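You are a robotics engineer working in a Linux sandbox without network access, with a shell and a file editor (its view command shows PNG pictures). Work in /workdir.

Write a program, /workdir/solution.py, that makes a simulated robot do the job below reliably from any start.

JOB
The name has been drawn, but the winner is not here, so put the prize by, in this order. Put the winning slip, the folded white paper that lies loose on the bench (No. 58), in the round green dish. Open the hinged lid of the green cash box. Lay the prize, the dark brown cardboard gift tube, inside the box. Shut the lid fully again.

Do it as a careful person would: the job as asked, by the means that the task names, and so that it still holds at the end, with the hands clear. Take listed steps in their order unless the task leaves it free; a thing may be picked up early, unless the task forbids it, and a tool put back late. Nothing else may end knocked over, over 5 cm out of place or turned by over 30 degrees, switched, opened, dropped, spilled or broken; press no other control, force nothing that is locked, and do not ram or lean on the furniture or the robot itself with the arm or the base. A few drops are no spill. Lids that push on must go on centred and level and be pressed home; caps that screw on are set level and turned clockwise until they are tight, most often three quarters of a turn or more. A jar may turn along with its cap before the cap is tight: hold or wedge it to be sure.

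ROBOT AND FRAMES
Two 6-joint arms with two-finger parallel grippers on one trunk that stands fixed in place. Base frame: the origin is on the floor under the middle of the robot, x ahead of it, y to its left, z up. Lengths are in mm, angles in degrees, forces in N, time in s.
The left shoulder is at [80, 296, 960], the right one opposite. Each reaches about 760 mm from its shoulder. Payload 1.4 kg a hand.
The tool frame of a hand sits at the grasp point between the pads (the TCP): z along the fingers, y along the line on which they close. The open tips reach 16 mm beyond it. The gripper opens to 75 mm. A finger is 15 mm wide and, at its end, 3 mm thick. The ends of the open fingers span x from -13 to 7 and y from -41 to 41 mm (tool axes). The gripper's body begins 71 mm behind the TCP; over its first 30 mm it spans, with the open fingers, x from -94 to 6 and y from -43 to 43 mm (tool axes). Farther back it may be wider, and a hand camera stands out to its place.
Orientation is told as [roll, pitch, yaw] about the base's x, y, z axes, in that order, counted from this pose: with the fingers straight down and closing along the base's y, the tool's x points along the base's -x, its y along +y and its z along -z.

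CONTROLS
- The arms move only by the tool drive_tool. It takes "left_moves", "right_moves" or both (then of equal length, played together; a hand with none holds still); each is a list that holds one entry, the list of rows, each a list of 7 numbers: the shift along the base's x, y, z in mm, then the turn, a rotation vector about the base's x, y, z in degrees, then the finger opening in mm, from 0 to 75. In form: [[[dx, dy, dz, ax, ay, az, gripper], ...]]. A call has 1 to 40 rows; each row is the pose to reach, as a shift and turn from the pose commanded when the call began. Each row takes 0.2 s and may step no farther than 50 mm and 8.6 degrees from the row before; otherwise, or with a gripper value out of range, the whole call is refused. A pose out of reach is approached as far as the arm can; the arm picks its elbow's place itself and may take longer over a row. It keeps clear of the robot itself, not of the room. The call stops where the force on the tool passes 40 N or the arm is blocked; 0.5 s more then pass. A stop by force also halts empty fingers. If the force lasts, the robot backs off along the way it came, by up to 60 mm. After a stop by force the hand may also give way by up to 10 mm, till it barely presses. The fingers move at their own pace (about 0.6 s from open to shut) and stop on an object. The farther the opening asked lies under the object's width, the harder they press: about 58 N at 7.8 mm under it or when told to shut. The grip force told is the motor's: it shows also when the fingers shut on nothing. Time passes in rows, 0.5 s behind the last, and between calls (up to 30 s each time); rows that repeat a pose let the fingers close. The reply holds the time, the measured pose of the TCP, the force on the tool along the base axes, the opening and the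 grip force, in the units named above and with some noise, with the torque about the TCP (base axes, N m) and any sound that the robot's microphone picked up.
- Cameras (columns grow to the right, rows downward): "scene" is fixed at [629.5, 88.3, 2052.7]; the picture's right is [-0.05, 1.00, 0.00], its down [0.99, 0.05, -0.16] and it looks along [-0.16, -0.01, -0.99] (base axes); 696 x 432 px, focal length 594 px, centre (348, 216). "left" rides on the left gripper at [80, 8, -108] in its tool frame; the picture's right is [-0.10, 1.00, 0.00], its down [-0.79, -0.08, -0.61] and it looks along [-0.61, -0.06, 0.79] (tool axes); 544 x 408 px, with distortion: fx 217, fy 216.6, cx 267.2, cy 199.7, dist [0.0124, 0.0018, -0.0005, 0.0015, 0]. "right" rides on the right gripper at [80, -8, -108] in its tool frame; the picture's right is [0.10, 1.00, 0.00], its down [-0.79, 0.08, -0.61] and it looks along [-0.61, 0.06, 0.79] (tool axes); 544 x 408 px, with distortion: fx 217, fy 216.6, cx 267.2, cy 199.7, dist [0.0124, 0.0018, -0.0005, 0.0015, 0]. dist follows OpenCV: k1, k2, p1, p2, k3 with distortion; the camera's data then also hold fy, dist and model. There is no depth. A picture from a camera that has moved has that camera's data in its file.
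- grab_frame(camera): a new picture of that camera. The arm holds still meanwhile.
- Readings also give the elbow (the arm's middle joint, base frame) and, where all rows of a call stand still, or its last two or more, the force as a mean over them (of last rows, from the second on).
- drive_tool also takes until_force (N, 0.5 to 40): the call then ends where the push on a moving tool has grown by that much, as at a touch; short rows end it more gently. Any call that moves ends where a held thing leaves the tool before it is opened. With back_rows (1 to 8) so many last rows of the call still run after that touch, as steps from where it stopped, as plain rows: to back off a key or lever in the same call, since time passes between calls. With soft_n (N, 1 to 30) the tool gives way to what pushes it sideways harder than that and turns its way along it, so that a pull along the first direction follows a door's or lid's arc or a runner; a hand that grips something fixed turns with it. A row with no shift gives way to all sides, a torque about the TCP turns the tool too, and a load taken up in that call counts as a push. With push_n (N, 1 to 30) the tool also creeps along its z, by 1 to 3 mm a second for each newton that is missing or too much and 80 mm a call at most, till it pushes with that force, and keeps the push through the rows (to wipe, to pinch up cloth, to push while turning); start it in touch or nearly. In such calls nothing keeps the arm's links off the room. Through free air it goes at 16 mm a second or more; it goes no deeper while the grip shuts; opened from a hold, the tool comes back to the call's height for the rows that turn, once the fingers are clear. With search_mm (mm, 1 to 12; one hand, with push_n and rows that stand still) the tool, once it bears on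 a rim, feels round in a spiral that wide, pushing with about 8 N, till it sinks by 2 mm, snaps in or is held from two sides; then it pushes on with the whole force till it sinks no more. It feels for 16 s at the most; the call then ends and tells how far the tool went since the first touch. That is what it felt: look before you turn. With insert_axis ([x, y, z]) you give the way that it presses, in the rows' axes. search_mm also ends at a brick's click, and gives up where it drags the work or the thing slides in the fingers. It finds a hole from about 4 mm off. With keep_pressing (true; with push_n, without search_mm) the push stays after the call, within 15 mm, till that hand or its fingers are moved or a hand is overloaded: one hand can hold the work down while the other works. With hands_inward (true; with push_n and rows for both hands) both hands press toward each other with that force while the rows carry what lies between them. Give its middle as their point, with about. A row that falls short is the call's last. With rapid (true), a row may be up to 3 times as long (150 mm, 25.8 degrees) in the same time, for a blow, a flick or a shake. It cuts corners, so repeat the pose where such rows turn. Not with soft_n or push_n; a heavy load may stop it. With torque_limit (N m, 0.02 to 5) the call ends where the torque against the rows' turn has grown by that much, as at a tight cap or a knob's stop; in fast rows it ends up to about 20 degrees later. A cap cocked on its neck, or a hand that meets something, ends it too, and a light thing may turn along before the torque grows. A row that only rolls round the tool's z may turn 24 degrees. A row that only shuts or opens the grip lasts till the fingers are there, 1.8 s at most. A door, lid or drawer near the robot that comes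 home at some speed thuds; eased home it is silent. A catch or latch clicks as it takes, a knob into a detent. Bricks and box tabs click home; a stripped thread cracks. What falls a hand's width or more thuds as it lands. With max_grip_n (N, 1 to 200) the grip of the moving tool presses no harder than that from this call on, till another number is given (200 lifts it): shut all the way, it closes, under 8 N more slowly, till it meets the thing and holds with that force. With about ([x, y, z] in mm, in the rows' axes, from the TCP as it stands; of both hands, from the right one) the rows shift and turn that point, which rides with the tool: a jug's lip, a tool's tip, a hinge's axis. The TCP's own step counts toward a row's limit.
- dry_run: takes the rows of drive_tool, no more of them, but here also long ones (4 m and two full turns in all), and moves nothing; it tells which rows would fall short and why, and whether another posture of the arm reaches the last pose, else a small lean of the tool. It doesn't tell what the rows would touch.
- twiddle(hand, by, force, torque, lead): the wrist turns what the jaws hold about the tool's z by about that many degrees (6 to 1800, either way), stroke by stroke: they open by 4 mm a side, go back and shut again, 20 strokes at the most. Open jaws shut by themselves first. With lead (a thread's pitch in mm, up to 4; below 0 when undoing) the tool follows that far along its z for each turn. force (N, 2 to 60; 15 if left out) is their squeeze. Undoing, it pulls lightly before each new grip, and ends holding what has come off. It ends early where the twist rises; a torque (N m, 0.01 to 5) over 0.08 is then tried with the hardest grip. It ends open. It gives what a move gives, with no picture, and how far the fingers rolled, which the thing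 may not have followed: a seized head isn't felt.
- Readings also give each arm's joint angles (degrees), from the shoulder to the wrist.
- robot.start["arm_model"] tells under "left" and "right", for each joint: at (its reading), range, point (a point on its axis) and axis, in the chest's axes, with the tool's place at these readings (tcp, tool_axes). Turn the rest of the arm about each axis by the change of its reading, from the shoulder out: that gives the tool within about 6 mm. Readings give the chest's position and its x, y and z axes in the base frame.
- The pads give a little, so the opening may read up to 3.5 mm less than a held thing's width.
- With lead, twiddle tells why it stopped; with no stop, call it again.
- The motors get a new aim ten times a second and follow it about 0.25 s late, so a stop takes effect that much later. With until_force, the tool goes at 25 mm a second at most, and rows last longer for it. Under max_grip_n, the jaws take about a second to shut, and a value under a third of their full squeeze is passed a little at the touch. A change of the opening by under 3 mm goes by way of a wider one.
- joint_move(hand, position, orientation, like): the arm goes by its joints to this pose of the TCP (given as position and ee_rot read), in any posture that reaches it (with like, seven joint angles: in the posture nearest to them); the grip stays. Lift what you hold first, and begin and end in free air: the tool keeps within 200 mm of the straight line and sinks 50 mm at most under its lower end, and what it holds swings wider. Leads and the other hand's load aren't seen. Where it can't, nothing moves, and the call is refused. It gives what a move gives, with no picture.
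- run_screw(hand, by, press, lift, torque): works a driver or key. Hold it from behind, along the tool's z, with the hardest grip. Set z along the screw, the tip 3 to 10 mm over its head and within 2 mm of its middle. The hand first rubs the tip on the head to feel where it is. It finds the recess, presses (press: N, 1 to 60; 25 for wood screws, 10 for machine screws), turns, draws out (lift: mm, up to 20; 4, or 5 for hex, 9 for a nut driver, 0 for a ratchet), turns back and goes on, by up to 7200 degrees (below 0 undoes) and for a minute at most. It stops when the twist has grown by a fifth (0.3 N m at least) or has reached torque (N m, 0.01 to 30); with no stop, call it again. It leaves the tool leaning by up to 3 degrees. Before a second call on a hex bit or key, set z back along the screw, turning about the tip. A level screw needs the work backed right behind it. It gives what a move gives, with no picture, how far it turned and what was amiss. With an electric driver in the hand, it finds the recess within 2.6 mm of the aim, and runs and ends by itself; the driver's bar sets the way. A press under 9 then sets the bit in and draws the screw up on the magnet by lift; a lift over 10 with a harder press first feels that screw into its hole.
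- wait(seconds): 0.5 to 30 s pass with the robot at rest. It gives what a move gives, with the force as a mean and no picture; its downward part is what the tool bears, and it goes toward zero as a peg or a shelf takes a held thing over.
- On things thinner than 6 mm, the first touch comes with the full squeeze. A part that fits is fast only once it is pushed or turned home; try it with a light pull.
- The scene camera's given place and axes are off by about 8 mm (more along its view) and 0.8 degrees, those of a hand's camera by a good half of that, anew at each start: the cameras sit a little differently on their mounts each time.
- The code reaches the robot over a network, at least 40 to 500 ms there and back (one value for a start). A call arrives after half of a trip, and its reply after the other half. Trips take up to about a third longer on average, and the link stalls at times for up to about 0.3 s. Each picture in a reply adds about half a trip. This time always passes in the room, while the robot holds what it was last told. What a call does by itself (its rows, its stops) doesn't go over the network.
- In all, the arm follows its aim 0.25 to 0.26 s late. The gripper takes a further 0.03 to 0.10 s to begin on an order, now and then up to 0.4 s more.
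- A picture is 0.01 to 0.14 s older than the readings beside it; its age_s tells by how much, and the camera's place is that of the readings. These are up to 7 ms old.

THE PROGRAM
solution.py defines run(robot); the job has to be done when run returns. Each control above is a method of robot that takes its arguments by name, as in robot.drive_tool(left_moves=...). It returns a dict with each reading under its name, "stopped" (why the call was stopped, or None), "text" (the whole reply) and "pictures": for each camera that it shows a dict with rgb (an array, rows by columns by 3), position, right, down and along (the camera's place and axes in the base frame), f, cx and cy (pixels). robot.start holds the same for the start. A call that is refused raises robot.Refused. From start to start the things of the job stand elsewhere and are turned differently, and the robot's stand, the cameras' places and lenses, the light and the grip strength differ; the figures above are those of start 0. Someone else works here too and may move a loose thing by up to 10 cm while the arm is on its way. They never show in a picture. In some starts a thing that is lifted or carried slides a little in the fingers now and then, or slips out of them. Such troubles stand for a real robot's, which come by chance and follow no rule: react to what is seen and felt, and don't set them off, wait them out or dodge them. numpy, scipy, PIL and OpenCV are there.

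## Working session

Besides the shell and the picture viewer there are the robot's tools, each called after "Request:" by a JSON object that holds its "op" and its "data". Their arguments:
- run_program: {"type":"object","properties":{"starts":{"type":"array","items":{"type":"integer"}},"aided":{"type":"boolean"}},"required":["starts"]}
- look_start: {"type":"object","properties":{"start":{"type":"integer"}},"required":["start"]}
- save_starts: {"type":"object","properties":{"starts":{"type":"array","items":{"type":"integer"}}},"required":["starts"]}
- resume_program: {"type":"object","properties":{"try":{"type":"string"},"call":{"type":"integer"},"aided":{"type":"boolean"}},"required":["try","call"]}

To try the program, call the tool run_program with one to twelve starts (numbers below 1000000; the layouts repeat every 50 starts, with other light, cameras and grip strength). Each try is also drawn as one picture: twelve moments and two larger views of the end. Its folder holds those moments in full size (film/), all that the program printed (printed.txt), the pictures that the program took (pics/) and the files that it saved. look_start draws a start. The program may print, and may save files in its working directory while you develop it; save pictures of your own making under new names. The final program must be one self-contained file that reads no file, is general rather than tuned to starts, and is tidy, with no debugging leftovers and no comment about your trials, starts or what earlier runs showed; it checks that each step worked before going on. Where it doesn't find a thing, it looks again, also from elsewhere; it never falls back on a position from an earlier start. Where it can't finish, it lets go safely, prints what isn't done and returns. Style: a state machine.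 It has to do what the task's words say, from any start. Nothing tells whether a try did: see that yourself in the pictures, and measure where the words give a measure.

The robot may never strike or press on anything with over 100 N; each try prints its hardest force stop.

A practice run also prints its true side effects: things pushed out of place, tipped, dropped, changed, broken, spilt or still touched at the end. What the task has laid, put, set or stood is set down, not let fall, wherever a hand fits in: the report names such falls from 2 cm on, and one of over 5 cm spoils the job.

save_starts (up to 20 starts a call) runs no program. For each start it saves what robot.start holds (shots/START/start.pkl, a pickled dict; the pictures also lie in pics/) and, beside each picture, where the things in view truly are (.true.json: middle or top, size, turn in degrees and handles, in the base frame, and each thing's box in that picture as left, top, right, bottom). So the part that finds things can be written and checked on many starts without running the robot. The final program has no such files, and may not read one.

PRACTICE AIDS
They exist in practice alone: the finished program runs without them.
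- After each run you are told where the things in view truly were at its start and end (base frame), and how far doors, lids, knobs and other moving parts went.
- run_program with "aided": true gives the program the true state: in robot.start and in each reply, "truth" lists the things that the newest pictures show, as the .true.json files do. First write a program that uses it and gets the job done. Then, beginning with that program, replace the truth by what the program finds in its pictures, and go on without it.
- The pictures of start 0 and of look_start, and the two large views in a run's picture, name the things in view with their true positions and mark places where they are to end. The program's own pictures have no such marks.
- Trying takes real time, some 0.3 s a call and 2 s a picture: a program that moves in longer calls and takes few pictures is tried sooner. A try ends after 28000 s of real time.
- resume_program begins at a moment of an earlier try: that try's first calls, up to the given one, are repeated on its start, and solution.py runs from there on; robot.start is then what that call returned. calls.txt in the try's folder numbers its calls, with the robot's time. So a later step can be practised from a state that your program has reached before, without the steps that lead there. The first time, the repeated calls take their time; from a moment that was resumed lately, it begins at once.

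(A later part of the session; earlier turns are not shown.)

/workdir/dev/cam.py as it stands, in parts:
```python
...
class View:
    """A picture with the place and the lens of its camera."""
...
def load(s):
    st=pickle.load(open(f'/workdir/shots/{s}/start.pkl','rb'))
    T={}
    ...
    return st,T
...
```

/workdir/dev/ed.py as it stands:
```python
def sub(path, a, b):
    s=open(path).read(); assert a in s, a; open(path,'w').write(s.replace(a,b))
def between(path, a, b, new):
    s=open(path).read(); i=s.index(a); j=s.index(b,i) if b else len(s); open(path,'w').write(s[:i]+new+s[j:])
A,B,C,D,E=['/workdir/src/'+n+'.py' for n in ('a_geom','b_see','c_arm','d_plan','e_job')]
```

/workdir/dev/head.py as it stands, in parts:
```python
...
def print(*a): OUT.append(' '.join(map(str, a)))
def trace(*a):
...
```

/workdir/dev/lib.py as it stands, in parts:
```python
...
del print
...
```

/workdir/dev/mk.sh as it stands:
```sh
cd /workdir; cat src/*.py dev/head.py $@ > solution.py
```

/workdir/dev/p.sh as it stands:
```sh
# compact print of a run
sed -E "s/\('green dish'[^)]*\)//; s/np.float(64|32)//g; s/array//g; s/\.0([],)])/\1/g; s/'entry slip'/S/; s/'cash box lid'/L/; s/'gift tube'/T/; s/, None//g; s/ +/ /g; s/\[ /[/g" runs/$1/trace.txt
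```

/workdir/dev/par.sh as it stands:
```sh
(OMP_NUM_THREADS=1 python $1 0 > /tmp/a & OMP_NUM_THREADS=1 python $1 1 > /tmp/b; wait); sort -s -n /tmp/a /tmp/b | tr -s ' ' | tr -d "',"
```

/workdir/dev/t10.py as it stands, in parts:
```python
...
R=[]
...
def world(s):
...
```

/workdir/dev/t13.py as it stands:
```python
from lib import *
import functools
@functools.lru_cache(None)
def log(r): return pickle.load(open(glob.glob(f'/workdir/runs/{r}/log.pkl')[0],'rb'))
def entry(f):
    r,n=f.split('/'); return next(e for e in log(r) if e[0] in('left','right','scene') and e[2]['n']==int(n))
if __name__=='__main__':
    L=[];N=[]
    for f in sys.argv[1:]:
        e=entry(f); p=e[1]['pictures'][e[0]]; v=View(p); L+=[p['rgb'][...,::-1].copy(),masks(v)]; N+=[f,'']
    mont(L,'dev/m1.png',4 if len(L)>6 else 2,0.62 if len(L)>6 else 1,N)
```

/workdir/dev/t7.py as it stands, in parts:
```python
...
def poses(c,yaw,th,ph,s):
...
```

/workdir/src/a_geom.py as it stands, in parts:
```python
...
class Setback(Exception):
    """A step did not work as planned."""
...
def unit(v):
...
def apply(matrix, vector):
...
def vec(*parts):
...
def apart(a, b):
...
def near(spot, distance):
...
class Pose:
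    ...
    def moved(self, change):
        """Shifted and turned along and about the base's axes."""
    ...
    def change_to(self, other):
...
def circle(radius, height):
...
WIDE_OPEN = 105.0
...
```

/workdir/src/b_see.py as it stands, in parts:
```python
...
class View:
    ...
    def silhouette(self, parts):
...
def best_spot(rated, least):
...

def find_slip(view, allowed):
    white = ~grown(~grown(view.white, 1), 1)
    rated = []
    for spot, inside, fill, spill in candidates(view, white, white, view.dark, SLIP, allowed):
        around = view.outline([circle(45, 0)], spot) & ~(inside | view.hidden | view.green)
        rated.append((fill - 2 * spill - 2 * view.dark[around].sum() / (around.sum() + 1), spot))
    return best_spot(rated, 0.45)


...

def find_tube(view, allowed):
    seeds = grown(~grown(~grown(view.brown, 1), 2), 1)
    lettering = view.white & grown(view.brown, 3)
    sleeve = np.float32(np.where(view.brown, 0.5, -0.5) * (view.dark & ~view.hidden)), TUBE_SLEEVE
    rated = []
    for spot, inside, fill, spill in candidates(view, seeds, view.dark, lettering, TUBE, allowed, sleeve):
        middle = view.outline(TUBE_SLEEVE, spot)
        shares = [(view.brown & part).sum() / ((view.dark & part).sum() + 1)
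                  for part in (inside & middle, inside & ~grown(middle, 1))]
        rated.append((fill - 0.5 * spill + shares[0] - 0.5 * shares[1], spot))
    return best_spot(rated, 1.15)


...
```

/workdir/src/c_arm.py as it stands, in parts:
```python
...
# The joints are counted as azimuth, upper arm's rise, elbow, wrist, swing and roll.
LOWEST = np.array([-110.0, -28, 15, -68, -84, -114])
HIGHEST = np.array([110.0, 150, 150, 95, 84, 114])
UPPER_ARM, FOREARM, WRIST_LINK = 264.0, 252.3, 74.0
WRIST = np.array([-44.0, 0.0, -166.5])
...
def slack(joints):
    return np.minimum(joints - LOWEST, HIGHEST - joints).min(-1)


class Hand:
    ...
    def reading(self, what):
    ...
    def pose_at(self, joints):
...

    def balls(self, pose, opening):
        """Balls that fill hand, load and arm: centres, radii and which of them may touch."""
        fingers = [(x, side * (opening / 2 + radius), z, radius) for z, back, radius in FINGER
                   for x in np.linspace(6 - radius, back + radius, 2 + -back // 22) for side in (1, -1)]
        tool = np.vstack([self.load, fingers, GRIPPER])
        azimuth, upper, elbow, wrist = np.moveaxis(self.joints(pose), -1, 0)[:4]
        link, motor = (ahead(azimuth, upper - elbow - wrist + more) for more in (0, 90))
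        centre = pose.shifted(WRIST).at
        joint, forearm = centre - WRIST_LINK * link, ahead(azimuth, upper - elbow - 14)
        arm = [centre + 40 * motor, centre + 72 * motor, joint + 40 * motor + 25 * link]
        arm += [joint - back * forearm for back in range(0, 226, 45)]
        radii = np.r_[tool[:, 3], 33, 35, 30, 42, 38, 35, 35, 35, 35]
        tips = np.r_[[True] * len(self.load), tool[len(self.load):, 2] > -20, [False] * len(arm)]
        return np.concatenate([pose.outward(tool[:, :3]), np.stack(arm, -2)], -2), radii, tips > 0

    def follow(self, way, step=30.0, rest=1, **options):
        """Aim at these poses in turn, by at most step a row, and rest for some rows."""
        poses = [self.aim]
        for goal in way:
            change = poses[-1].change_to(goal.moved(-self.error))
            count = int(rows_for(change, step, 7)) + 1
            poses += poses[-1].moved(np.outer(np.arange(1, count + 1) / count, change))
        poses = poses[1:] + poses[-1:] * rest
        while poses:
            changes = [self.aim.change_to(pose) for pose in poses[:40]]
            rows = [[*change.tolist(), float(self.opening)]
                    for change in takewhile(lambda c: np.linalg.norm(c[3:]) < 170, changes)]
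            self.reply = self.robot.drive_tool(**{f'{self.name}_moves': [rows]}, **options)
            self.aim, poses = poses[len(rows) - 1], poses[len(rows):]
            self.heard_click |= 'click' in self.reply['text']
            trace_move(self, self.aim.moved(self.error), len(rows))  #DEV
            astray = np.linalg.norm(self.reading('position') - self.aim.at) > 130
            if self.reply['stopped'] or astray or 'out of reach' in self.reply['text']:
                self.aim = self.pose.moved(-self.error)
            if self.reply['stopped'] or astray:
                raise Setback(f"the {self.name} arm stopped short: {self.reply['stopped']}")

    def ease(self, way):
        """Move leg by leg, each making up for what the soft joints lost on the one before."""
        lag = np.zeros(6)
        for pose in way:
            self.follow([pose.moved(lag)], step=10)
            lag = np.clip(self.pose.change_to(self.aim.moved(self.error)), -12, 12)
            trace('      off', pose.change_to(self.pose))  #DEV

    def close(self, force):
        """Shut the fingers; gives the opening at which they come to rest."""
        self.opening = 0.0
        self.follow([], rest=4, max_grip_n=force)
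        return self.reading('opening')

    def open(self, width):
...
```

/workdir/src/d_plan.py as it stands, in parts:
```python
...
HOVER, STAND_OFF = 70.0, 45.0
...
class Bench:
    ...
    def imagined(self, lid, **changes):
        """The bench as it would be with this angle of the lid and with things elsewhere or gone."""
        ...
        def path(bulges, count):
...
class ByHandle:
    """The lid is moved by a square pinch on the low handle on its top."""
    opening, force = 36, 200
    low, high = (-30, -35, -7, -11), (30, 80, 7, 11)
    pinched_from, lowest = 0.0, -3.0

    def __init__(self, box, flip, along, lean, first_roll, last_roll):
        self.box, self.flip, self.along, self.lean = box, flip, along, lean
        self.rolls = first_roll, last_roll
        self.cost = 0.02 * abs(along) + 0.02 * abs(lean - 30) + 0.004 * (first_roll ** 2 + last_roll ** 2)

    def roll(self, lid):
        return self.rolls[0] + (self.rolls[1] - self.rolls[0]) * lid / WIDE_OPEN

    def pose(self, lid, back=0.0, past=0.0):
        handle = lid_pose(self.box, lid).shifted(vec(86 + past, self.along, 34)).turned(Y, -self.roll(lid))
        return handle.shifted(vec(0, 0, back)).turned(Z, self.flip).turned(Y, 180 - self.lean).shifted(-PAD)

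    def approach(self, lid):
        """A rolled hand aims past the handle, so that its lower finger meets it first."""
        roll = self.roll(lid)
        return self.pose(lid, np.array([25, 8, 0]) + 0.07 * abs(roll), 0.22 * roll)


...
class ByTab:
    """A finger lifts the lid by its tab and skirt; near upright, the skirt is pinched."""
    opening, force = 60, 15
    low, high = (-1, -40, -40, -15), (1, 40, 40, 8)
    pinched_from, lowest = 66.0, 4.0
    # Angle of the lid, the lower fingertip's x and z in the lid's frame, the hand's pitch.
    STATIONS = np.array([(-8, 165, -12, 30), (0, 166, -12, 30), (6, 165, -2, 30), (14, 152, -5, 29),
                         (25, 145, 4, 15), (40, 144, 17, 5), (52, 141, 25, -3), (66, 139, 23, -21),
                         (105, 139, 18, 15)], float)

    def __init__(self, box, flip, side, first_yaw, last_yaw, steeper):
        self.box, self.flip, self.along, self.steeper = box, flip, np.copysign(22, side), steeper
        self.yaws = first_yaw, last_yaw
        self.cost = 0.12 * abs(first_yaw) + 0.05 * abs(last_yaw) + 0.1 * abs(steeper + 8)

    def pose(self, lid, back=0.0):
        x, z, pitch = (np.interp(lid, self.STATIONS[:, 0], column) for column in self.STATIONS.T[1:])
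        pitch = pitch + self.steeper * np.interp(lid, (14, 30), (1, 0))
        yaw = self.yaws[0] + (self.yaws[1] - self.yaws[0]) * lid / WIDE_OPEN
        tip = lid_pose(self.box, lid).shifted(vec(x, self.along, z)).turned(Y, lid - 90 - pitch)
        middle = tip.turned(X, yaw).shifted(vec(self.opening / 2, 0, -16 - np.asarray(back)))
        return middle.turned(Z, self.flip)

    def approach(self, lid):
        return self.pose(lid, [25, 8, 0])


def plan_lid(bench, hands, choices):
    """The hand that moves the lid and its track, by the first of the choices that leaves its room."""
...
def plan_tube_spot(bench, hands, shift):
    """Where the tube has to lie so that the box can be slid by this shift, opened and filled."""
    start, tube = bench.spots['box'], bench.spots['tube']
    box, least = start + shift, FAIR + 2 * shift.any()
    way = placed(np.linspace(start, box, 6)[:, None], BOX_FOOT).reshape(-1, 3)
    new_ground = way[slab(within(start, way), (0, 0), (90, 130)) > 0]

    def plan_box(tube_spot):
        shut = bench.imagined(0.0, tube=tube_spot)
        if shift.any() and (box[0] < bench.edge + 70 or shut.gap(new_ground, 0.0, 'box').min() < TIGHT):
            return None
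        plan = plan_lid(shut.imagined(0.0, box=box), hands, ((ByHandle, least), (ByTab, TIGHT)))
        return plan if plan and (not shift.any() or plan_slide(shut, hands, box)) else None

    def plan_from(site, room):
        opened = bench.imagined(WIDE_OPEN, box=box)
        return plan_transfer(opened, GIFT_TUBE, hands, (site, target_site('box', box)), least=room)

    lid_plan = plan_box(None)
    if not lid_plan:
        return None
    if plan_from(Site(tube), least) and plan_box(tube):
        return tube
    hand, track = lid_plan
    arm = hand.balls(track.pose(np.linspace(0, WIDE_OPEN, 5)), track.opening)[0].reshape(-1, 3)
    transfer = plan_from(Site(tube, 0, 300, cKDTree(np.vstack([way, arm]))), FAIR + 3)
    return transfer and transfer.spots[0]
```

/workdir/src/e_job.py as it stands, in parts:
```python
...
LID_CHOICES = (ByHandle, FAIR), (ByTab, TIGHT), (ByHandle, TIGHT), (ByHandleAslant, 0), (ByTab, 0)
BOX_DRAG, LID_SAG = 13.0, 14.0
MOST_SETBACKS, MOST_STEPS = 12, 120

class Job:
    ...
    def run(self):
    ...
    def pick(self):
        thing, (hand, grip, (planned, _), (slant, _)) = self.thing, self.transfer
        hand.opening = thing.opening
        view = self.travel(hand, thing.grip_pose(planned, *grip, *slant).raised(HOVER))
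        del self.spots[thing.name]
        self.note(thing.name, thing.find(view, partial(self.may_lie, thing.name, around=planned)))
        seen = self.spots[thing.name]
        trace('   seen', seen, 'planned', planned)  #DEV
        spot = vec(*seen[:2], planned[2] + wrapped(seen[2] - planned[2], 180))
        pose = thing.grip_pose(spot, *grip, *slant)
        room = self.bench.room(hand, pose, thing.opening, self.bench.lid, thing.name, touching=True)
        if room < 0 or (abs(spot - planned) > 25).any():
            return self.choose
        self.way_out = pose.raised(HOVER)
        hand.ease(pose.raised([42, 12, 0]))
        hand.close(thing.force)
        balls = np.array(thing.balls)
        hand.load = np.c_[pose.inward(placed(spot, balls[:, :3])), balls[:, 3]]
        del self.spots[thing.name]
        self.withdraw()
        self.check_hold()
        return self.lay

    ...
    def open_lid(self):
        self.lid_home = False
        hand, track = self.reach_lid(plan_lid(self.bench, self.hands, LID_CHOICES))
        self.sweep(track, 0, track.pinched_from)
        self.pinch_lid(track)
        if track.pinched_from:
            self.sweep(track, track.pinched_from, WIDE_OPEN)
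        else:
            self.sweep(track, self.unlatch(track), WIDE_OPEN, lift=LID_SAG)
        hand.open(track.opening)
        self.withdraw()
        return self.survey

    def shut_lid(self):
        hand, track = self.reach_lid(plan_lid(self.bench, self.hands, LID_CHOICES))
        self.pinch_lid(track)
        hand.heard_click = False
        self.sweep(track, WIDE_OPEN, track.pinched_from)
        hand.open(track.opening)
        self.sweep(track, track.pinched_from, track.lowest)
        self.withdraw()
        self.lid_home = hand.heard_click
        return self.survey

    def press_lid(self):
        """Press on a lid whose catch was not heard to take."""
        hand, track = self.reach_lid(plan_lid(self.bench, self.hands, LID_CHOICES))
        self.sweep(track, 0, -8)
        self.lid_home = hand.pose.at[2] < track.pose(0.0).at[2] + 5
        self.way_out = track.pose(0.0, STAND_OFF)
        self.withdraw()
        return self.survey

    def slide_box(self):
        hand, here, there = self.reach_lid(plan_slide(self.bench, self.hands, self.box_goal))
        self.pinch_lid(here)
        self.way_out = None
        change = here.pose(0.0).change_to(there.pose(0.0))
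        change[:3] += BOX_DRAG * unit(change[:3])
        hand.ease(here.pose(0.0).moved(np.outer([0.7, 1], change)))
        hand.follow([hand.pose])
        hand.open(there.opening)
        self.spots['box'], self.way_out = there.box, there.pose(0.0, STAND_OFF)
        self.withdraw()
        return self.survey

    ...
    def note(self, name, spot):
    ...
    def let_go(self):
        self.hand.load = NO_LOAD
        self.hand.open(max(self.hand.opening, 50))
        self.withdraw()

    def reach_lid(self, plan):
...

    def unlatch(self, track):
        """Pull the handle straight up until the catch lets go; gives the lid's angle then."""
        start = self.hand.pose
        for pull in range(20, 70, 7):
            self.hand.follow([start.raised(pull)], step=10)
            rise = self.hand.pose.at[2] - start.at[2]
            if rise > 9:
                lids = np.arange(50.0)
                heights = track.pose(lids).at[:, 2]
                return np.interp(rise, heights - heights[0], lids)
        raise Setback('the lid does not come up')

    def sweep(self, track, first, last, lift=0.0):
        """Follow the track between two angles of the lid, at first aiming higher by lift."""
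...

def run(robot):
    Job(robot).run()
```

View /workdir/dev/m1.png

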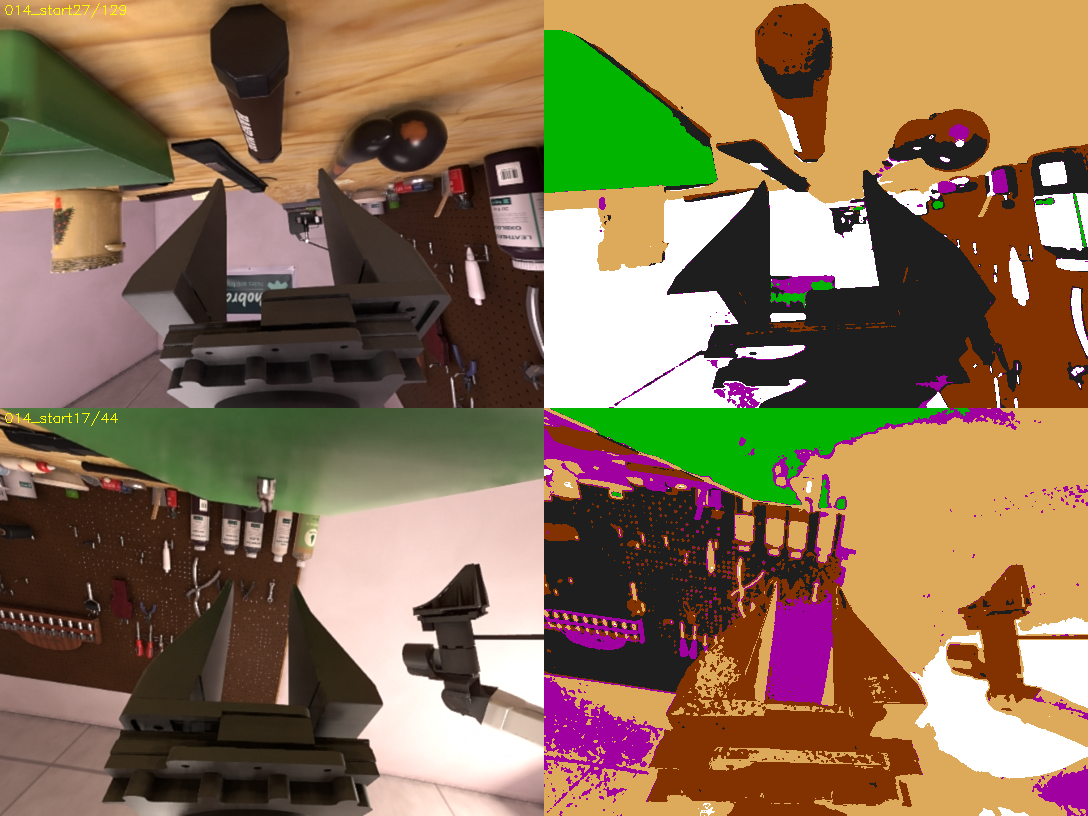

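```bash
cd /workdir && cat dev/t10.py; cat > /tmp/e.py <<'E'
import sys; sys.path.insert(0,'/workdir/dev')
from ed import *
sub(C,'''LOWEST = np.array([-110.0, -28, 15, -68, -84, -114])
HIGHEST = np.array([110.0, 150, 150, 95, 84, 114])
''','''LOWEST = np.array([-110.0, -28, 6, -73, -87, -117])
HIGHEST = np.array([110.0, 150, 159, 100, 87, 117])
RESERVE = np.array([0.0, 0, 9, 5, 3, 3])
STIFFNESS = np.array([80e3, 80e3, 80e3, 10e3, 10e3, 10e3])  # N mm a radian
''')
sub(C,'''    return np.minimum(joints - LOWEST, HIGHEST - joints).min(-1)''','''    return (np.minimum(joints - LOWEST, HIGHEST - joints) - RESERVE).min(-1)''')
sub(C,'''    def balls(self, pose, opening):''','''    def reachable(self, pose):
        joints = self.joints(pose)
        joints = joints + np.maximum(LOWEST[2] - joints[..., 2:3], 0) * [0, 0.5, 1, -0.5, 0, 0]
        return self.pose_at(np.clip(joints, LOWEST, HIGHEST))

    def exerting(self, pose, force):
        """The aim with which the soft joints hold the hand in a pose while it exerts a force."""
        joints = self.joints(pose)
        nudged = self.pose_at(joints[..., None, :] + 0.01 * np.eye(7, 6)).at
        levers = (nudged[..., :6, :] - nudged[..., 6:, :]) / np.radians(0.01)
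        return self.pose_at(joints + np.degrees(apply(levers, force) / STIFFNESS))

    def balls(self, pose, opening):''')
sub(C,'''            change = poses[-1].change_to(goal.moved(-self.error))
''','''            change = poses[-1].change_to(self.reachable(goal).moved(-self.error))
''')
sub(C,'''            astray = np.linalg.norm(self.reading('position') - self.aim.at) > 130
            if self.reply['stopped'] or astray or 'out of reach' in self.reply['text']:
                self.aim = self.pose.moved(-self.error)
            if self.reply['stopped'] or astray:
                raise''','''            astray = np.linalg.norm(self.reading('position') - self.aim.at) > 120
            if self.reply['stopped'] or astray or 'out of reach' in self.reply['text']:
                self.aim = self.pose.moved(-self.error)
                raise''')
between(C,'    def ease(self, way):','    def close(self','''    def ease(self, way, force=(0, 0, 0)):
        """Move leg by leg, each making up for what the soft joints lost on the one before."""
        lag = np.zeros(6)
        for pose in way:
            self.follow([self.exerting(pose.moved(lag), force)], step=10)
            lag = np.clip(lag + self.pose.change_to(pose), -12, 12)
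            trace('      off', pose.change_to(self.pose))  #DEV

''')
sub(D,'''    pinched_from, lowest = 0.0, -3.0
''','''    lid_weight, pinched_from, lowest, pressed = 5.5, 0.0, 0.0, 0.0
''')
sub(D,'''    pinched_from, lowest = 66.0, 4.0
''','''    lid_weight, pinched_from, lowest, pressed = 2.0, 66.0, 4.0, -5.0
''')
sub(D,"FAIR + 2 * shift.any()","FAIR + (3 if shift.any() else -2)")
sub(E,'''BOX_DRAG, LID_SAG = 13.0, 14.0
''','''BOX_DRAG, LID_PRESS = 7.0, 3.0  # N
''')
sub(E,'''        if track.pinched_from:
            self.sweep(track, track.pinched_from, WIDE_OPEN)
        else:
            self.sweep(track, self.unlatch(track), WIDE_OPEN, lift=LID_SAG)
''','''        self.sweep(track, track.pinched_from, WIDE_OPEN)
''')
sub(E,'''        self.sweep(track, WIDE_OPEN, track.pinched_from)
        hand.open''','''        self.sweep(track, WIDE_OPEN, track.pinched_from)
        if not track.pinched_from:
            self.press(track)
        hand.open''')
sub(E,'''        self.sweep(track, 0, -8)
        self.lid_home = hand.pose.at[2] < track.pose(0.0).at[2] + 5
        self.way_out = track.pose(0.0, STAND_OFF)
''','''        self.press(track)
        self.lid_home = hand.pose.at[2] < track.pose(track.pressed).at[2] + 12
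''')
sub(E,'''        change[:3] += BOX_DRAG * unit(change[:3])
        hand.ease(here.pose(0.0).moved(np.outer([0.7, 1], change)))
''','''        hand.ease(hand.pose.moved(np.outer([0.5, 0.85, 1], change)), BOX_DRAG * unit(change[:3]))
''')
between(E,'    def unlatch(self','def run(robot)','''    def sweep(self, track, first, last):
        """Follow the track between two angles of the lid, bearing its weight."""
        if first != last:
            self.way_out = None
            lids = np.linspace(first, last, int(abs(last - first) / 3) + 2)
            weights = vec(0, 0, track.lid_weight * np.cos(np.radians(lids)))
            self.hand.follow(self.hand.exerting(track.pose(lids), weights), step=15)
            self.way_out, self.bench.lid = track.pose(last, STAND_OFF), last

    def press(self, track):
        pose = track.pose(track.pressed)
        self.hand.follow([self.hand.exerting(pose, -LID_PRESS * Z)], step=10, rest=2)
        self.hand.follow([pose], step=10)


''')
sub(E,'''        self.hand.open(max(self.hand.opening, 50))
''','''        self.hand.open(max(self.hand.opening, 50))
        self.hand.aim = self.hand.pose.moved(-self.hand.error)
''')
# lenient confirmations
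sub(B,'def find_slip(view, allowed):','def find_slip(view, allowed, strictness=1.0):')
sub(B,'best_spot(rated, 0.45)','best_spot(rated, 0.45 * strictness)')
sub(B,'def find_tube(view, allowed):','def find_tube(view, allowed, strictness=1.0):')
sub(B,'best_spot(rated, 1.15)','best_spot(rated, 1.15 * strictness)')
sub(E,'''        del self.spots[thing.name]
        self.note(thing.name, thing.find(view, partial(self.may_lie, thing.name, around=planned)))
        seen = self.spots[thing.name]
        trace('   seen', seen, 'planned', planned)  #DEV
''','''        seen = thing.find(view, near(planned, 90), strictness=0.7)
        trace('   seen', seen, 'planned', planned)  #DEV
        if seen is None or apart(seen, planned) > 25:
            del self.spots[thing.name]
            raise Setback(f'the {thing.name} is not where it was')
        self.note(thing.name, seen)
''')
sub(E,"if room < 0 or (abs(spot - planned) > 25).any():","if room < 0 or abs(spot[2] - planned[2]) > 25:")
E
python /tmp/e.py; cat > dev/t32.py <<'E'
from t10 import *
s=[27,17][int(sys.argv[1])]
B,H,T=world(s); del B.spots['slip']; b=B.spots['box']
print(s,b,B.edge)
for dx in (-40,-60,-80,-100,-120,-160):
    out=[]
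    for dy in (-100,-50,0,50,100):
        del R[:]
        plan_lid(B.imagined(0.,box=b+vec(dx,dy,0),tube=None),H,((ByHandle,0),))
        P=[a for a in R if a[0]=='   plan'][0]; out.append(f'{P[1][0][0]}{P[2][1]:.0f}:{P[4]:.0f}')
    print(s,dx,*out,flush=True)
E
sh dev/par.sh dev/t32.py
```

```text
import sys; sys.path.insert(0,'dev')
import lib; from lib import *
np.set_printoptions(precision=0,suppress=True,linewidth=200)
class Fake: pass
R=[]
lib.trace=lambda *a:R.append(a)
def world(s):
    st,T=load(s); r=Fake(); r.start=st; H=[Hand(r,n) for n in('left','right')]
    v=View(st['pictures']['scene']); c,a=true_box(T); b,_=find_box(v,None,[0]); off=b[:2]-c
    v.place[:2]-=off; B=Bench(v)
    B.spots={'box':vec(*c,a),'dish':vec(*T['green dish']['centre'][:2],0),'tube':vec(*T['gift tube']['centre'][:2],T['gift tube']['yaw']),'slip':vec(*T['entry slip']['centre'][:2],-19)+[-12,4,0]}
    for h in H:
        c_,r_,_=h.balls(h.pose,75); v.hide(c_,r_+25)
    for n,sh in (('box',box_shape(0)),('dish',DISH),('tube',TUBE),('slip',SLIP)): v.hidden|=grown(v.outline(sh,B.spots[n]),7)
    B.map_clutter(v); return B,H,T
def show(tag,ok=True):
    P=[a for a in R if a[0]=='   plan']; R.clear(); print('  ',tag,*P[-1 if ok else 0][1:],'t',round(time.time()-show.t,1),'' if ok else 'FAIL'); show.t=time.time()
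if __name__=='__main__':
  for s in map(int,sys.argv[1:]):
    B,H,T=world(s); print(s,B.spots['box'],B.spots['tube']); show.t=time.time()
    p=plan_transfer(B,WINNING_SLIP,H,[Site(B.spots['slip']),Site(B.spots['dish'],6,5)]); show('slip',p); del B.spots['slip']
    try: p=plan_lid(B,H)
    except Setback as e: p=None
    show('lid',p)
    for pull in (0,40,80,120):
        O=B.imagined(B.spots['box']-pull*X,WIDE_OPEN); box=Site(O.spots['box'],4,50)
        p=plan_transfer(O,GIFT_TUBE,H,[Site(B.spots['tube']),box],least=FAIR); show(f'tube pull {pull}',p)
        if p: break
        p=plan_transfer(O,GIFT_TUBE,H,[Site(B.spots['tube'],0,250),box],least=FAIR); show(f'relay pull {pull}',p)
        if p:
            p=plan_transfer(B,GIFT_TUBE,H,[Site(B.spots['tube']),Site(p.spots[0])]); show('first',p); break
17 [668. 212. -5.] 350.0
17 -40 r80:-37 r80:-53 r80:-73 r80:-98 l-35:-100
17 -60 r80:-6 r80:-37 r80:-57 r80:-82 l-35:-83
17 -80 r77:8 r80:5 r80:-42 r80:-67 l-35:-67
17 -100 r72:11 r78:8 r80:-8 r80:-52 l-35:-57
17 -120 r65:14 r73:11 r79:7 r80:-38 l-35:-52
17 -160 r68:10 r69:14 r70:12 r79:8 l-35:-25
27 [673. -75. -5.] 346.0
27 -40 r80:-49 r80:-31 r80:2 r80:5 r80:5
27 -60 r80:-32 r80:1 r75:7 r73:8 r78:8
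27 -80 r80:-20 r74:8 r68:11 r67:12 r68:11
27 -100 r71:-5 r78:6 r76:8 r61:14 r63:14
27 -120 r76:-1 l79:6 l74:8 r57:11 r60:14
27 -160 l75:9 l66:13 l63:14 l77:8 r74:9
```

```bash
cd /workdir && sh dev/mk.sh
```

```text
(no output)
```

Request:
{"op": "run_program", "data": {"starts": [44,27,17,0], "aided": true}}

```text
start 44: the program ran to its end; ended at 296 s after 109 calls; force stops 0; side effects: none; picture: runs/018_start44/film.png
truly, at the start (base frame, mm): entry slip middle [432.0, -30.0, 918.0], its own corners [[408.0, -35.0, 910.0], [420.0, -40.0, 939.0], [429.0, -15.0, 939.0], [417.0, -11.0, 910.0]], 61% lying open; green dish middle [452.0, -123.0, 922.0], turned 85.0 degrees; cash box lid middle [489.0, 177.0, 986.0], turned to -0.0 degrees (shut 0.0, open 105.0); gift tube middle [433.0, 414.0, 930.0], turned 9.0 degrees; cash box middle [487.0, 178.0, 936.0], turned 52.0 degrees; narrow sheath middle [505.0, -304.0, 919.0], turned -99.0 degrees; yellow note middle [596.0, -274.0, 919.0], its own corners [[561.0, -228.0, 910.0], [570.0, -327.0, 910.0], [631.0, -322.0, 910.0], [622.0, -222.0, 910.0]], 94% lying open; yellow note middle [450.0, 600.0, 910.0], its own corners [[404.0, 645.0, 910.0], [422.0, 542.0, 910.0], [497.0, 555.0, 910.0], [478.0, 658.0, 910.0]], 100% lying open; short sheath middle [653.0, -299.0, 918.0], turned 99.0 degrees; yellow note middle [646.0, -126.0, 910.0], its own corners [[618.0, -68.0, 910.0], [600.0, -171.0, 910.0], [674.0, -184.0, 910.0], [693.0, -81.0, 911.0]], 100% lying open; curved sheath middle [474.0, -580.0, 926.0], turned -79.0 degrees
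truly, at the end (base frame, mm): entry slip middle [448.0, -116.0, 923.0], its own corners [[422.0, -111.0, 914.0], [440.0, -127.0, 949.0], [457.0, -107.0, 948.0], [439.0, -92.0, 914.0]], 64% lying open; green dish middle [452.0, -123.0, 922.0], turned 85.0 degrees; cash box lid middle [492.0, 178.0, 986.0], turned to -0.0 degrees (shut 0.0, open 105.0); yellow note middle [450.0, 600.0, 910.0], its own corners [[404.0, 645.0, 910.0], [422.0, 542.0, 910.0], [497.0, 555.0, 910.0], [478.0, 658.0, 910.0]], 100% lying open; curved sheath middle [474.0, -580.0, 926.0], turned -79.0 degrees; narrow sheath middle [505.0, -304.0, 919.0], turned -99.0 degrees; yellow note middle [450.0, 750.0, 910.0], its own corners [[434.0, 811.0, 910.0], [396.0, 718.0, 910.0], [467.0, 689.0, 910.0], [504.0, 782.0, 910.0]], 100% lying open; cash box middle [490.0, 180.0, 936.0], turned 53.0 degrees
truly, parts that move: cash box lid turns from 0 (shut) to 105 (open) degrees: -0 at the start, -0 to 105 on the way, -0 at the end
Done: the slip is in the dish and the tube is shut in the box.

start 27: the program ran to its end; ended at 291 s after 109 calls; force stops 0; side effects: none; picture: runs/018_start27/film.png
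truly, at the start (base frame, mm): entry slip middle [432.0, -280.0, 918.0], its own corners [[408.0, -285.0, 910.0], [420.0, -290.0, 939.0], [429.0, -265.0, 939.0], [417.0, -261.0, 910.0]], 61% lying open; green dish middle [466.0, -398.0, 922.0], turned 90.0 degrees; cash box lid middle [675.0, -75.0, 986.0], turned to -0.0 degrees (shut 0.0, open 105.0); gift tube middle [489.0, 171.0, 930.0], turned 21.0 degrees; yellow note middle [450.0, 350.0, 910.0], its own corners [[404.0, 395.0, 910.0], [422.0, 292.0, 910.0], [497.0, 305.0, 910.0], [478.0, 408.0, 910.0]], 100% lying open; yellow note middle [450.0, 500.0, 910.0], its own corners [[434.0, 561.0, 910.0], [396.0, 468.0, 910.0], [467.0, 439.0, 910.0], [504.0, 532.0, 910.0]], 100% lying open; yellow note middle [646.0, -376.0, 910.0], its own corners [[618.0, -318.0, 910.0], [600.0, -421.0, 910.0], [674.0, -434.0, 910.0], [693.0, -331.0, 911.0]], 100% lying open; narrow sheath middle [505.0, -554.0, 919.0], turned -99.0 degrees; yellow note middle [596.0, -524.0, 919.0], its own corners [[561.0, -478.0, 910.0], [570.0, -577.0, 910.0], [631.0, -572.0, 910.0], [622.0, -472.0, 910.0]], 94% lying open; cash box middle [673.0, -75.0, 936.0], turned 85.0 degrees; yellow note middle [710.0, -287.0, 910.0], its own corners [[683.0, -235.0, 910.0], [687.0, -340.0, 910.0], [738.0, -339.0, 911.0], [734.0, -234.0, 910.0]], 100% lying open
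truly, at the end (base frame, mm): entry slip middle [471.0, -393.0, 923.0], its own corners [[466.0, -366.0, 914.0], [456.0, -392.0, 949.0], [482.0, -398.0, 949.0], [490.0, -375.0, 914.0]], 63% lying open; green dish middle [466.0, -398.0, 922.0], turned 90.0 degrees; cash box lid middle [678.0, -75.0, 986.0], turned to -0.0 degrees (shut 0.0, open 105.0); gift tube middle [686.0, -91.0, 934.0], turned 74.0 degrees; yellow note middle [450.0, 500.0, 910.0], its own corners [[434.0, 561.0, 910.0], [396.0, 468.0, 910.0], [467.0, 439.0, 910.0], [504.0, 532.0, 910.0]], 100% lying open; yellow note middle [450.0, 350.0, 910.0], its own corners [[404.0, 395.0, 910.0], [422.0, 292.0, 910.0], [497.0, 305.0, 910.0], [478.0, 408.0, 910.0]], 100% lying open; narrow sheath middle [505.0, -554.0, 919.0], turned -99.0 degrees; yellow note middle [596.0, -524.0, 919.0], its own corners [[561.0, -478.0, 910.0], [570.0, -577.0, 910.0], [631.0, -572.0, 910.0], [622.0, -472.0, 910.0]], 94% lying open
truly, parts that move: cash box lid turns from 0 (shut) to 105 (open) degrees: -0 at the start, -0 to 105 on the way, -0 at the end
Done: the slip is in the dish and the tube is shut in the box.

start 17: the program ran to its end; ended at 281 s after 108 calls; force stops 0; side effects: none; picture: runs/018_start17/film.png
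truly, at the start (base frame, mm): entry slip middle [432.0, 20.0, 918.0], its own corners [[408.0, 15.0, 910.0], [420.0, 10.0, 939.0], [429.0, 35.0, 939.0], [417.0, 39.0, 910.0]], 61% lying open; green dish middle [446.0, -81.0, 922.0], turned -95.0 degrees; cash box lid middle [670.0, 212.0, 986.0], turned to -0.0 degrees (shut 0.0, open 105.0); gift tube middle [491.0, 440.0, 930.0], turned -155.0 degrees; narrow sheath middle [505.0, -254.0, 919.0], turned -99.0 degrees; yellow note middle [596.0, -224.0, 919.0], its own corners [[561.0, -178.0, 910.0], [570.0, -277.0, 910.0], [631.0, -272.0, 910.0], [622.0, -172.0, 910.0]], 94% lying open; curved sheath middle [474.0, -530.0, 926.0], turned -79.0 degrees; short sheath middle [653.0, -249.0, 918.0], turned 99.0 degrees; cash box middle [668.0, 212.0, 936.0], turned 85.0 degrees; yellow note middle [646.0, -76.0, 910.0], its own corners [[618.0, -18.0, 910.0], [600.0, -121.0, 910.0], [674.0, -134.0, 910.0], [693.0, -31.0, 911.0]], 100% lying open; russet sheath middle [645.0, -484.0, 919.0], turned -90.0 degrees; yellow note middle [450.0, 650.0, 910.0], its own corners [[404.0, 695.0, 910.0], [422.0, 592.0, 910.0], [497.0, 605.0, 910.0], [478.0, 708.0, 910.0]], 100% lying open
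truly, at the end (base frame, mm): entry slip middle [437.0, -70.0, 923.0], its own corners [[411.0, -67.0, 914.0], [429.0, -81.0, 949.0], [445.0, -60.0, 948.0], [427.0, -46.0, 914.0]], 62% lying open; green dish middle [446.0, -81.0, 922.0], turned -95.0 degrees; cash box lid middle [672.0, 210.0, 986.0], turned to -0.0 degrees (shut 0.0, open 105.0); curved sheath middle [474.0, -530.0, 926.0], turned -79.0 degrees; yellow note middle [450.0, 650.0, 910.0], its own corners [[404.0, 695.0, 910.0], [422.0, 592.0, 910.0], [497.0, 605.0, 910.0], [478.0, 708.0, 910.0]], 100% lying open; narrow sheath middle [505.0, -254.0, 919.0], turned -99.0 degrees
truly, parts that move: cash box lid turns from 0 (shut) to 105 (open) degrees: -0 at the start, -0 to 105 on the way, -0 at the end
Done: the slip is in the dish and the tube is shut in the box.

start 0: the program ran to its end; ended at 25 s after 12 calls; force stops 0; side effects: none; picture: runs/018_start0/film.png
truly, at the start (base frame, mm): entry slip middle [432.0, -30.0, 918.0], its own corners [[408.0, -35.0, 910.0], [420.0, -40.0, 939.0], [429.0, -15.0, 939.0], [417.0, -11.0, 910.0]], 61% lying open; green dish middle [510.0, -120.0, 922.0], turned -90.0 degrees; cash box lid middle [585.0, 186.0, 986.0], turned to -0.0 degrees (shut 0.0, open 105.0); gift tube middle [449.0, 440.0, 930.0], turned -30.0 degrees; narrow sheath middle [505.0, -304.0, 919.0], turned -99.0 degrees; cash box middle [587.0, 185.0, 936.0], turned -128.0 degrees; yellow note middle [596.0, -274.0, 919.0], its own corners [[561.0, -228.0, 910.0], [570.0, -327.0, 910.0], [631.0, -322.0, 910.0], [622.0, -222.0, 910.0]], 94% lying open; short sheath middle [653.0, -299.0, 918.0], turned 99.0 degrees; yellow note middle [646.0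, -126.0, 910.0], its own corners [[618.0, -68.0, 910.0], [600.0, -171.0, 910.0], [674.0, -184.0, 910.0], [693.0, -81.0, 911.0]], 100% lying open; yellow note middle [450.0, 600.0, 910.0], its own corners [[404.0, 645.0, 910.0], [422.0, 542.0, 910.0], [497.0, 555.0, 910.0], [478.0, 658.0, 910.0]], 100% lying open; curved sheath middle [474.0, -580.0, 926.0], turned -79.0 degrees
truly, at the end (base frame, mm): entry slip middle [432.0, -30.0, 918.0], its own corners [[408.0, -35.0, 910.0], [420.0, -40.0, 939.0], [429.0, -15.0, 939.0], [417.0, -11.0, 910.0]], 61% lying open; green dish middle [510.0, -120.0, 922.0], turned -90.0 degrees; cash box lid middle [585.0, 186.0, 986.0], turned to -0.0 degrees (shut 0.0, open 105.0); gift tube middle [449.0, 440.0, 930.0], turned -30.0 degrees; yellow note middle [450.0, 600.0, 910.0], its own corners [[404.0, 645.0, 910.0], [422.0, 542.0, 910.0], [497.0, 555.0, 910.0], [478.0, 658.0, 910.0]], 100% lying open; curved sheath middle [474.0, -580.0, 926.0], turned -79.0 degrees; narrow sheath middle [505.0, -304.0, 919.0], turned -99.0 degrees; yellow note middle [450.0, 750.0, 910.0], its own corners [[434.0, 811.0, 910.0], [396.0, 718.0, 910.0], [467.0, 689.0, 910.0], [504.0, 782.0, 910.0]], 100% lying open
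truly, parts that move: cash box lid turns from 0 (shut) to 105 (open) degrees: -0 at the start, -0 to -0 on the way, -0 at the end
Setback in plan_slip: no hand can carry the slip to the dish
Setback in plan_slip: no hand can carry the slip to the dish
Setback in plan_slip: no hand can carry the slip to the dish
Setback in plan_slip: no hand can carry the slip to the dish
Not done: the slip is not in the dish.
Not done: the tube is not in the box.
Not done: the lid has not been shut over the tube.
```

```bash
cd /workdir; sh dev/p.sh 018_start0 | head -40 | cut -c1-220; python dev/t13.py 018_start0/9
```

```text
STATE get_ready
 1 l t 2.8 rows 5 aim [299. 246. 1025.] err [0.8 -3. -3.7] [-0. 0.6 -0. ] F [-1. 0. -4.] open 75.0 0.1 slack 9 
 2 l t 4.8 rows 5 aim [335. 200. 1068.] err [-2.3 0.7 -0.4] [0. 0.4 0.4] F [-2. 0. -0.] open 75.0 0.0 slack 10 
 3 grab left (S, [432, -30, 918]) (L, -0, [654, 132, 964]) (T, [449, 440, 930], -30)
 match [26.5 -8. -4.9 0.4 0. 3.2] agreement 0.97 9405
 4 l t 9.3 rows 13 aim [205. 433. 1039.] err [-1. 0.4 0.8] [0.2 0.1 0.1] F [2. -1. 2.] open 75.0 0.1 slack 10 
 5 r t 11.3 rows 5 aim [298. -247. 1025.] err [-2.1 -1. -1.6] [0.3 0.6 -0.1] F [1. 0. -0.] open 75.0 0.2 slack 8 
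 6 r t 13.2 rows 5 aim [335. -200. 1068.] err [-2. -3.8 0.9] [-0.4 0.3 -0.6] F [-2. -1. -2.] open 75.0 0.1 slack 9 
 7 grab right (S, [432, -30, 918]) (L, -0, [654, 132, 964]) (T, [449, 440, 930], -30)
 match [28.7 2.8 0.2 0.5 -3.1 2.9] agreement 0.95 9513
 8 r t 17.7 rows 13 aim [207. -438. 1044.] err [-0.1 -1. 3.4] [-0.3 -0. -0.3] F [2. 1. 2.] open 75.0 0.2 slack 10 
STATE survey
 9 grab scene (S, [432, -30, 918]) (L, -0, [654, 132, 964]) (T, [449, 440, 930], -30)
 lid fits {0.0: (([607.6, 180.9, -37.3]), (12467))} 0.98
 tab evidence -3.2552047694048025
 rated [(0.93, [536, -122, 19])]
 rated [(1.45, [469, 434, 151]), (1.01, [508, -512, -82]), (0.98, [738, 618, 178])]
 rated [(1, [759, -527, -93]), (0.95, [463, -35, 159]), (-0.09, [461, 436, -25])]
 spots {'box': ([607.4, 181.5, 142.1]), 'dish': ([535.9, -121.8, 18.9]), 'tube': ([468.8, 433.7, 150.9]), 'slip': ([758.6, -526.8, -93.2])} 0.0
STATE choose
STATE plan_slip
 plan ['right', (0, 180)] [55. 0. 0. 0. 0. -13. 0. 0. -0. 41.5 5.1 0. ] -71.3 -68.0
 plan ['right', (0, 0)] [55. 0. 0. 0. 0. -13. 0. -1.5 -0.6 -49.6 -6.9 0. ] -72.0 -68.0
 plan ['right', (180, 0)] [-53.1 0. 0. 0. 0. 13. 0. -0. 0. 59.1 -2.6 0. ] -95.1 -91.0
 plan ['right', (180, 180)] [-52.8 0. 0. 0. 0. 13. 0. 0. 0. -0. 4.6 0. ] -95.2 -91.1
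 plan ['left', (180, 0)] [-55. 0. 0. 0. 0. 13. 0. -0. 0. -40. 0.1 0. ] -481.3 -477.1
 plan ['left', (180, 180)] [-55. 0. 0. 0. 0. 13. 0. 0. -0. -4.3 -4.3 0. ] -481.3 -477.1
 plan ['left', (0, 0)] [55. 0. 0. 0. 0. -13. 0. -0. -0. 50.6 -3.2 0. ] -516.1 -512.9
 plan ['left', (0, 180)] [55. 0. 0. 0. 0. -13. 0. 0.4 0.1 87.4 -1.6 0. ] -516.3 -512.9
Setback in plan_slip: no hand can carry the slip to the dish
STATE recover
STATE survey
 10 grab scene (S, [432, -30, 918]) (L, -0, [654, 132, 964]) (T, [449, 440, 930], -30)
 lid fits {0.0: (([607.5, 180.7, 142.7]), (12460.5)), 105.0: (([554.8, 224.7, 140.9]), (6837.5))} 0.98
 rated [(0.93, [535, -121, 177])]
 rated [(1.45, [467, 433, -29]), (1.02, [507, -508, -82]), (0.97, [738, 618, -3])]
 rated [(1, [759, -526, -93]), (0.96, [450, -30, -22]), (-0.04, [447, 445, -34])]
 spots {'box': ([607.3, 181.5, 142.2]), 'dish': ([535. , -120.5, 177.1]), 'tube': ([467. , 432.6, -28.9]), 'slip': ([758.7, -526.5, -93.4])} 0.0
STATE choose
STATE plan_slip
```

View /workdir/dev/m1.png

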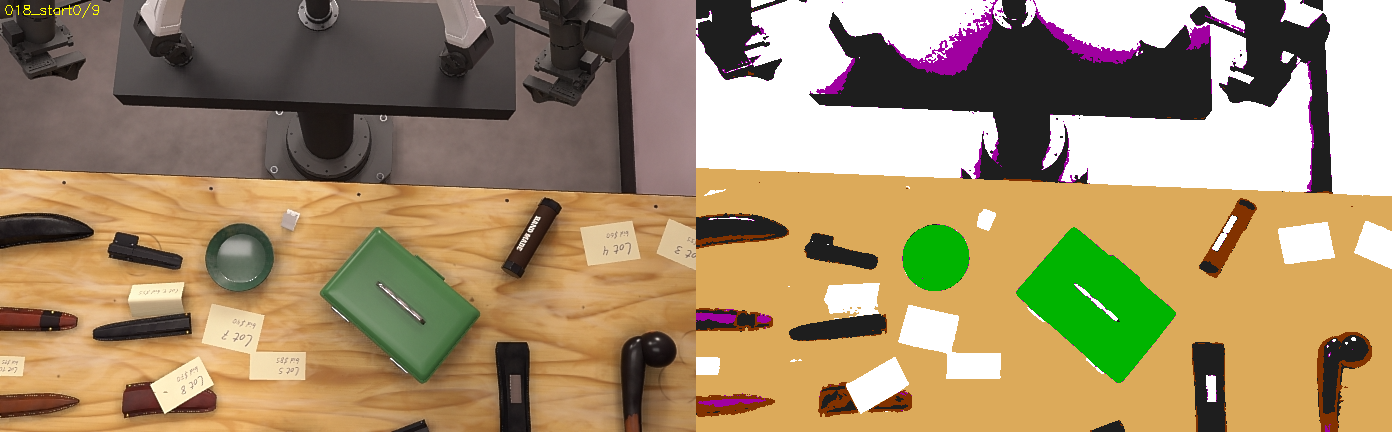

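```bash
cd /workdir && cat dev/t8.py | head -30; cat dev/cam.py | head -20; cat > dev/t33.py <<'E'
import sys; sys.path.insert(0,'dev')
from lib import *
out=[]
for s in range(50):
    st=pickle.load(open(f'shots/{s}/start.pkl','rb')); v=View(st['pictures']['scene'])
    f=glob.glob(f'shots/{s}/**/*scene*.true.json',recursive=True)[0]; T=json.load(open(f)); T=T if isinstance(T,list) else T['things']
    sl=[];no=[]
    for t in T:
        if t['name'] not in('entry slip','yellow note'): continue
        c=np.array(t['centre'],float); r=20 if t['name']=='entry slip' else 25
        m=v.silhouette([circle(r,0)+c])&v.white&(v.rgb[...,1]>110)
        if m.sum()>25:
            px=v.rgb[m]; (sl if r==20 else no).append(round(float(np.median(px[:,2]/px[:,1])),2))
    out.append(f'{s}:{sl}{min(no) if no else 0}-{max(no) if no else 0}')
print(' '.join(out))
E
python dev/t33.py
```

```text
import sys; sys.path.insert(0,'dev')
import lib; from lib import *
R=[]
lib.trace=lambda *a:R.append(a)
for s in range(50):
    R.clear(); t=time.time()
    st,T=load(s); v=View(st['pictures']['scene']); c,a=true_box(T)
    b,_=find_box(v,None,[0]); off=b[:2]-c
    v.hidden|=grown(v.outline(box_shape(0),b),3)
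    ok=lambda p:T['entry slip']['centre'][0]+off[0]-95<p[0]<T['entry slip']['centre'][0]+345 and abs(p[1])<650
    d=find_dish(v,ok); tu=find_tube(v,ok)
    if d is not None: v.hidden|=v.outline(DISH,d)
    if tu is not None: v.hidden|=v.outline(TUBE,tu)
    sl=find_slip(v,ok)
    e=lambda x,n,y,per:None if x is None else np.r_[x[:2]-off-T[n]['centre'][:2],wrapped(x[2]-y,per)].round().astype(int).tolist()
    sc=lambda i:[x[0] for x in R[i][1]]
    print(s,round(wrapped(b[2]-a),1),round(abs(R[0][1]),2),'dish',e(d,'green dish',0,1),sc(1),'tube',e(tu,'gift tube',T['gift tube']['yaw'],180),sc(2),'slip',e(sl,'entry slip',-19,360),sc(3),round(time.time()-t,1))
from kin import *
import json
BENCH = 910.0
class View:
    """A picture with the place and the lens of its camera."""
    def __init__(self, pic):
        self.rgb = np.ascontiguousarray(pic['rgb'])
        self.p = np.array(pic['position'], float)
        self.R = Rot.from_matrix(np.array([pic['right'], pic['down'], pic['along']], float).T).as_matrix()
        self.f = np.array([pic['f'], pic.get('fy', pic['f'])], float)
        self.c = np.array([pic['cx'], pic['cy']], float) - 0.5
        self.dist = np.array(pic.get('dist', np.zeros(5)), float)
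        self.h, self.w = self.rgb.shape[:2]
    def warp(self, x, y):
        k1, k2, p1, p2, k3 = self.dist
        r = np.minimum(x * x + y * y, 9.0)
        g = r * (k1 + r * (k2 + r * k3))
        return np.stack([x * g + 2 * p1 * x * y + p2 * (r + 2 * x * x), y * g + p1 * (r + 2 * y * y) + 2 * p2 * x * y], -1)
    def lens(self, q):
        n = q[..., :2] / np.maximum(q[..., 2:], 1.0)
0:[1.03]0.87-0.91 1:[1.0]0.86-0.88 2:[1.01]0.86-0.91 3:[0.99]0.86-0.98 4:[1.0]0.86-0.97 5:[0.99]0.86-0.97 6:[1.0]0.87-0.87 7:[0.99]0.86-0.89 8:[1.0]0.87-0.87 9:[0.99]0.86-0.98 10:[0.99]0.86-0.96 11:[0.99]0.87-0.98 12:[1.01]0.88-0.89 13:[0.99]0.86-0.88 14:[1.02]0.88-0.92 15:[1.01]0.9-0.9 16:[1.01]0.87-0.96 17:[1.01]0.87-0.98 18:[0.98]0.96-0.98 19:[1.02]0.87-0.88 20:[1.0]0.87-0.92 21:[1.0]0.86-0.9 22:[0.99]0.87-0.93 23:[1.0]0.87-0.92 24:[1.01]0.87-0.91 25:[0.98]0.88-0.98 26:[0.98]0.86-0.87 27:[1.02]0.87-0.88 28:[0.99]0.86-0.89 29:[1.0]0.86-0.91 30:[0.98]0.89-0.93 31:[0.98]0.98-0.98 32:[1.0]0.88-0.91 33:[0.97]0.86-0.98 34:[]0.96-0.96 35:[1.0]0.86-0.87 36:[0.96]0.88-0.88 37:[1.0]0.87-0.91 38:[1.0]0.85-0.86 39:[0.98]0.86-0.98 40:[1.01]0.87-0.95 41:[0.98]0.87-0.98 42:[1.01]0.87-0.87 43:[1.0]0.88-0.91 44:[1.02]0.87-0.98 45:[1.02]0.87-0.9 46:[1.02]0.87-0.93 47:[1.0]0.86-0.96 48:[1.0]0.86-0.93 49:[1.0]0.86-0.91
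```

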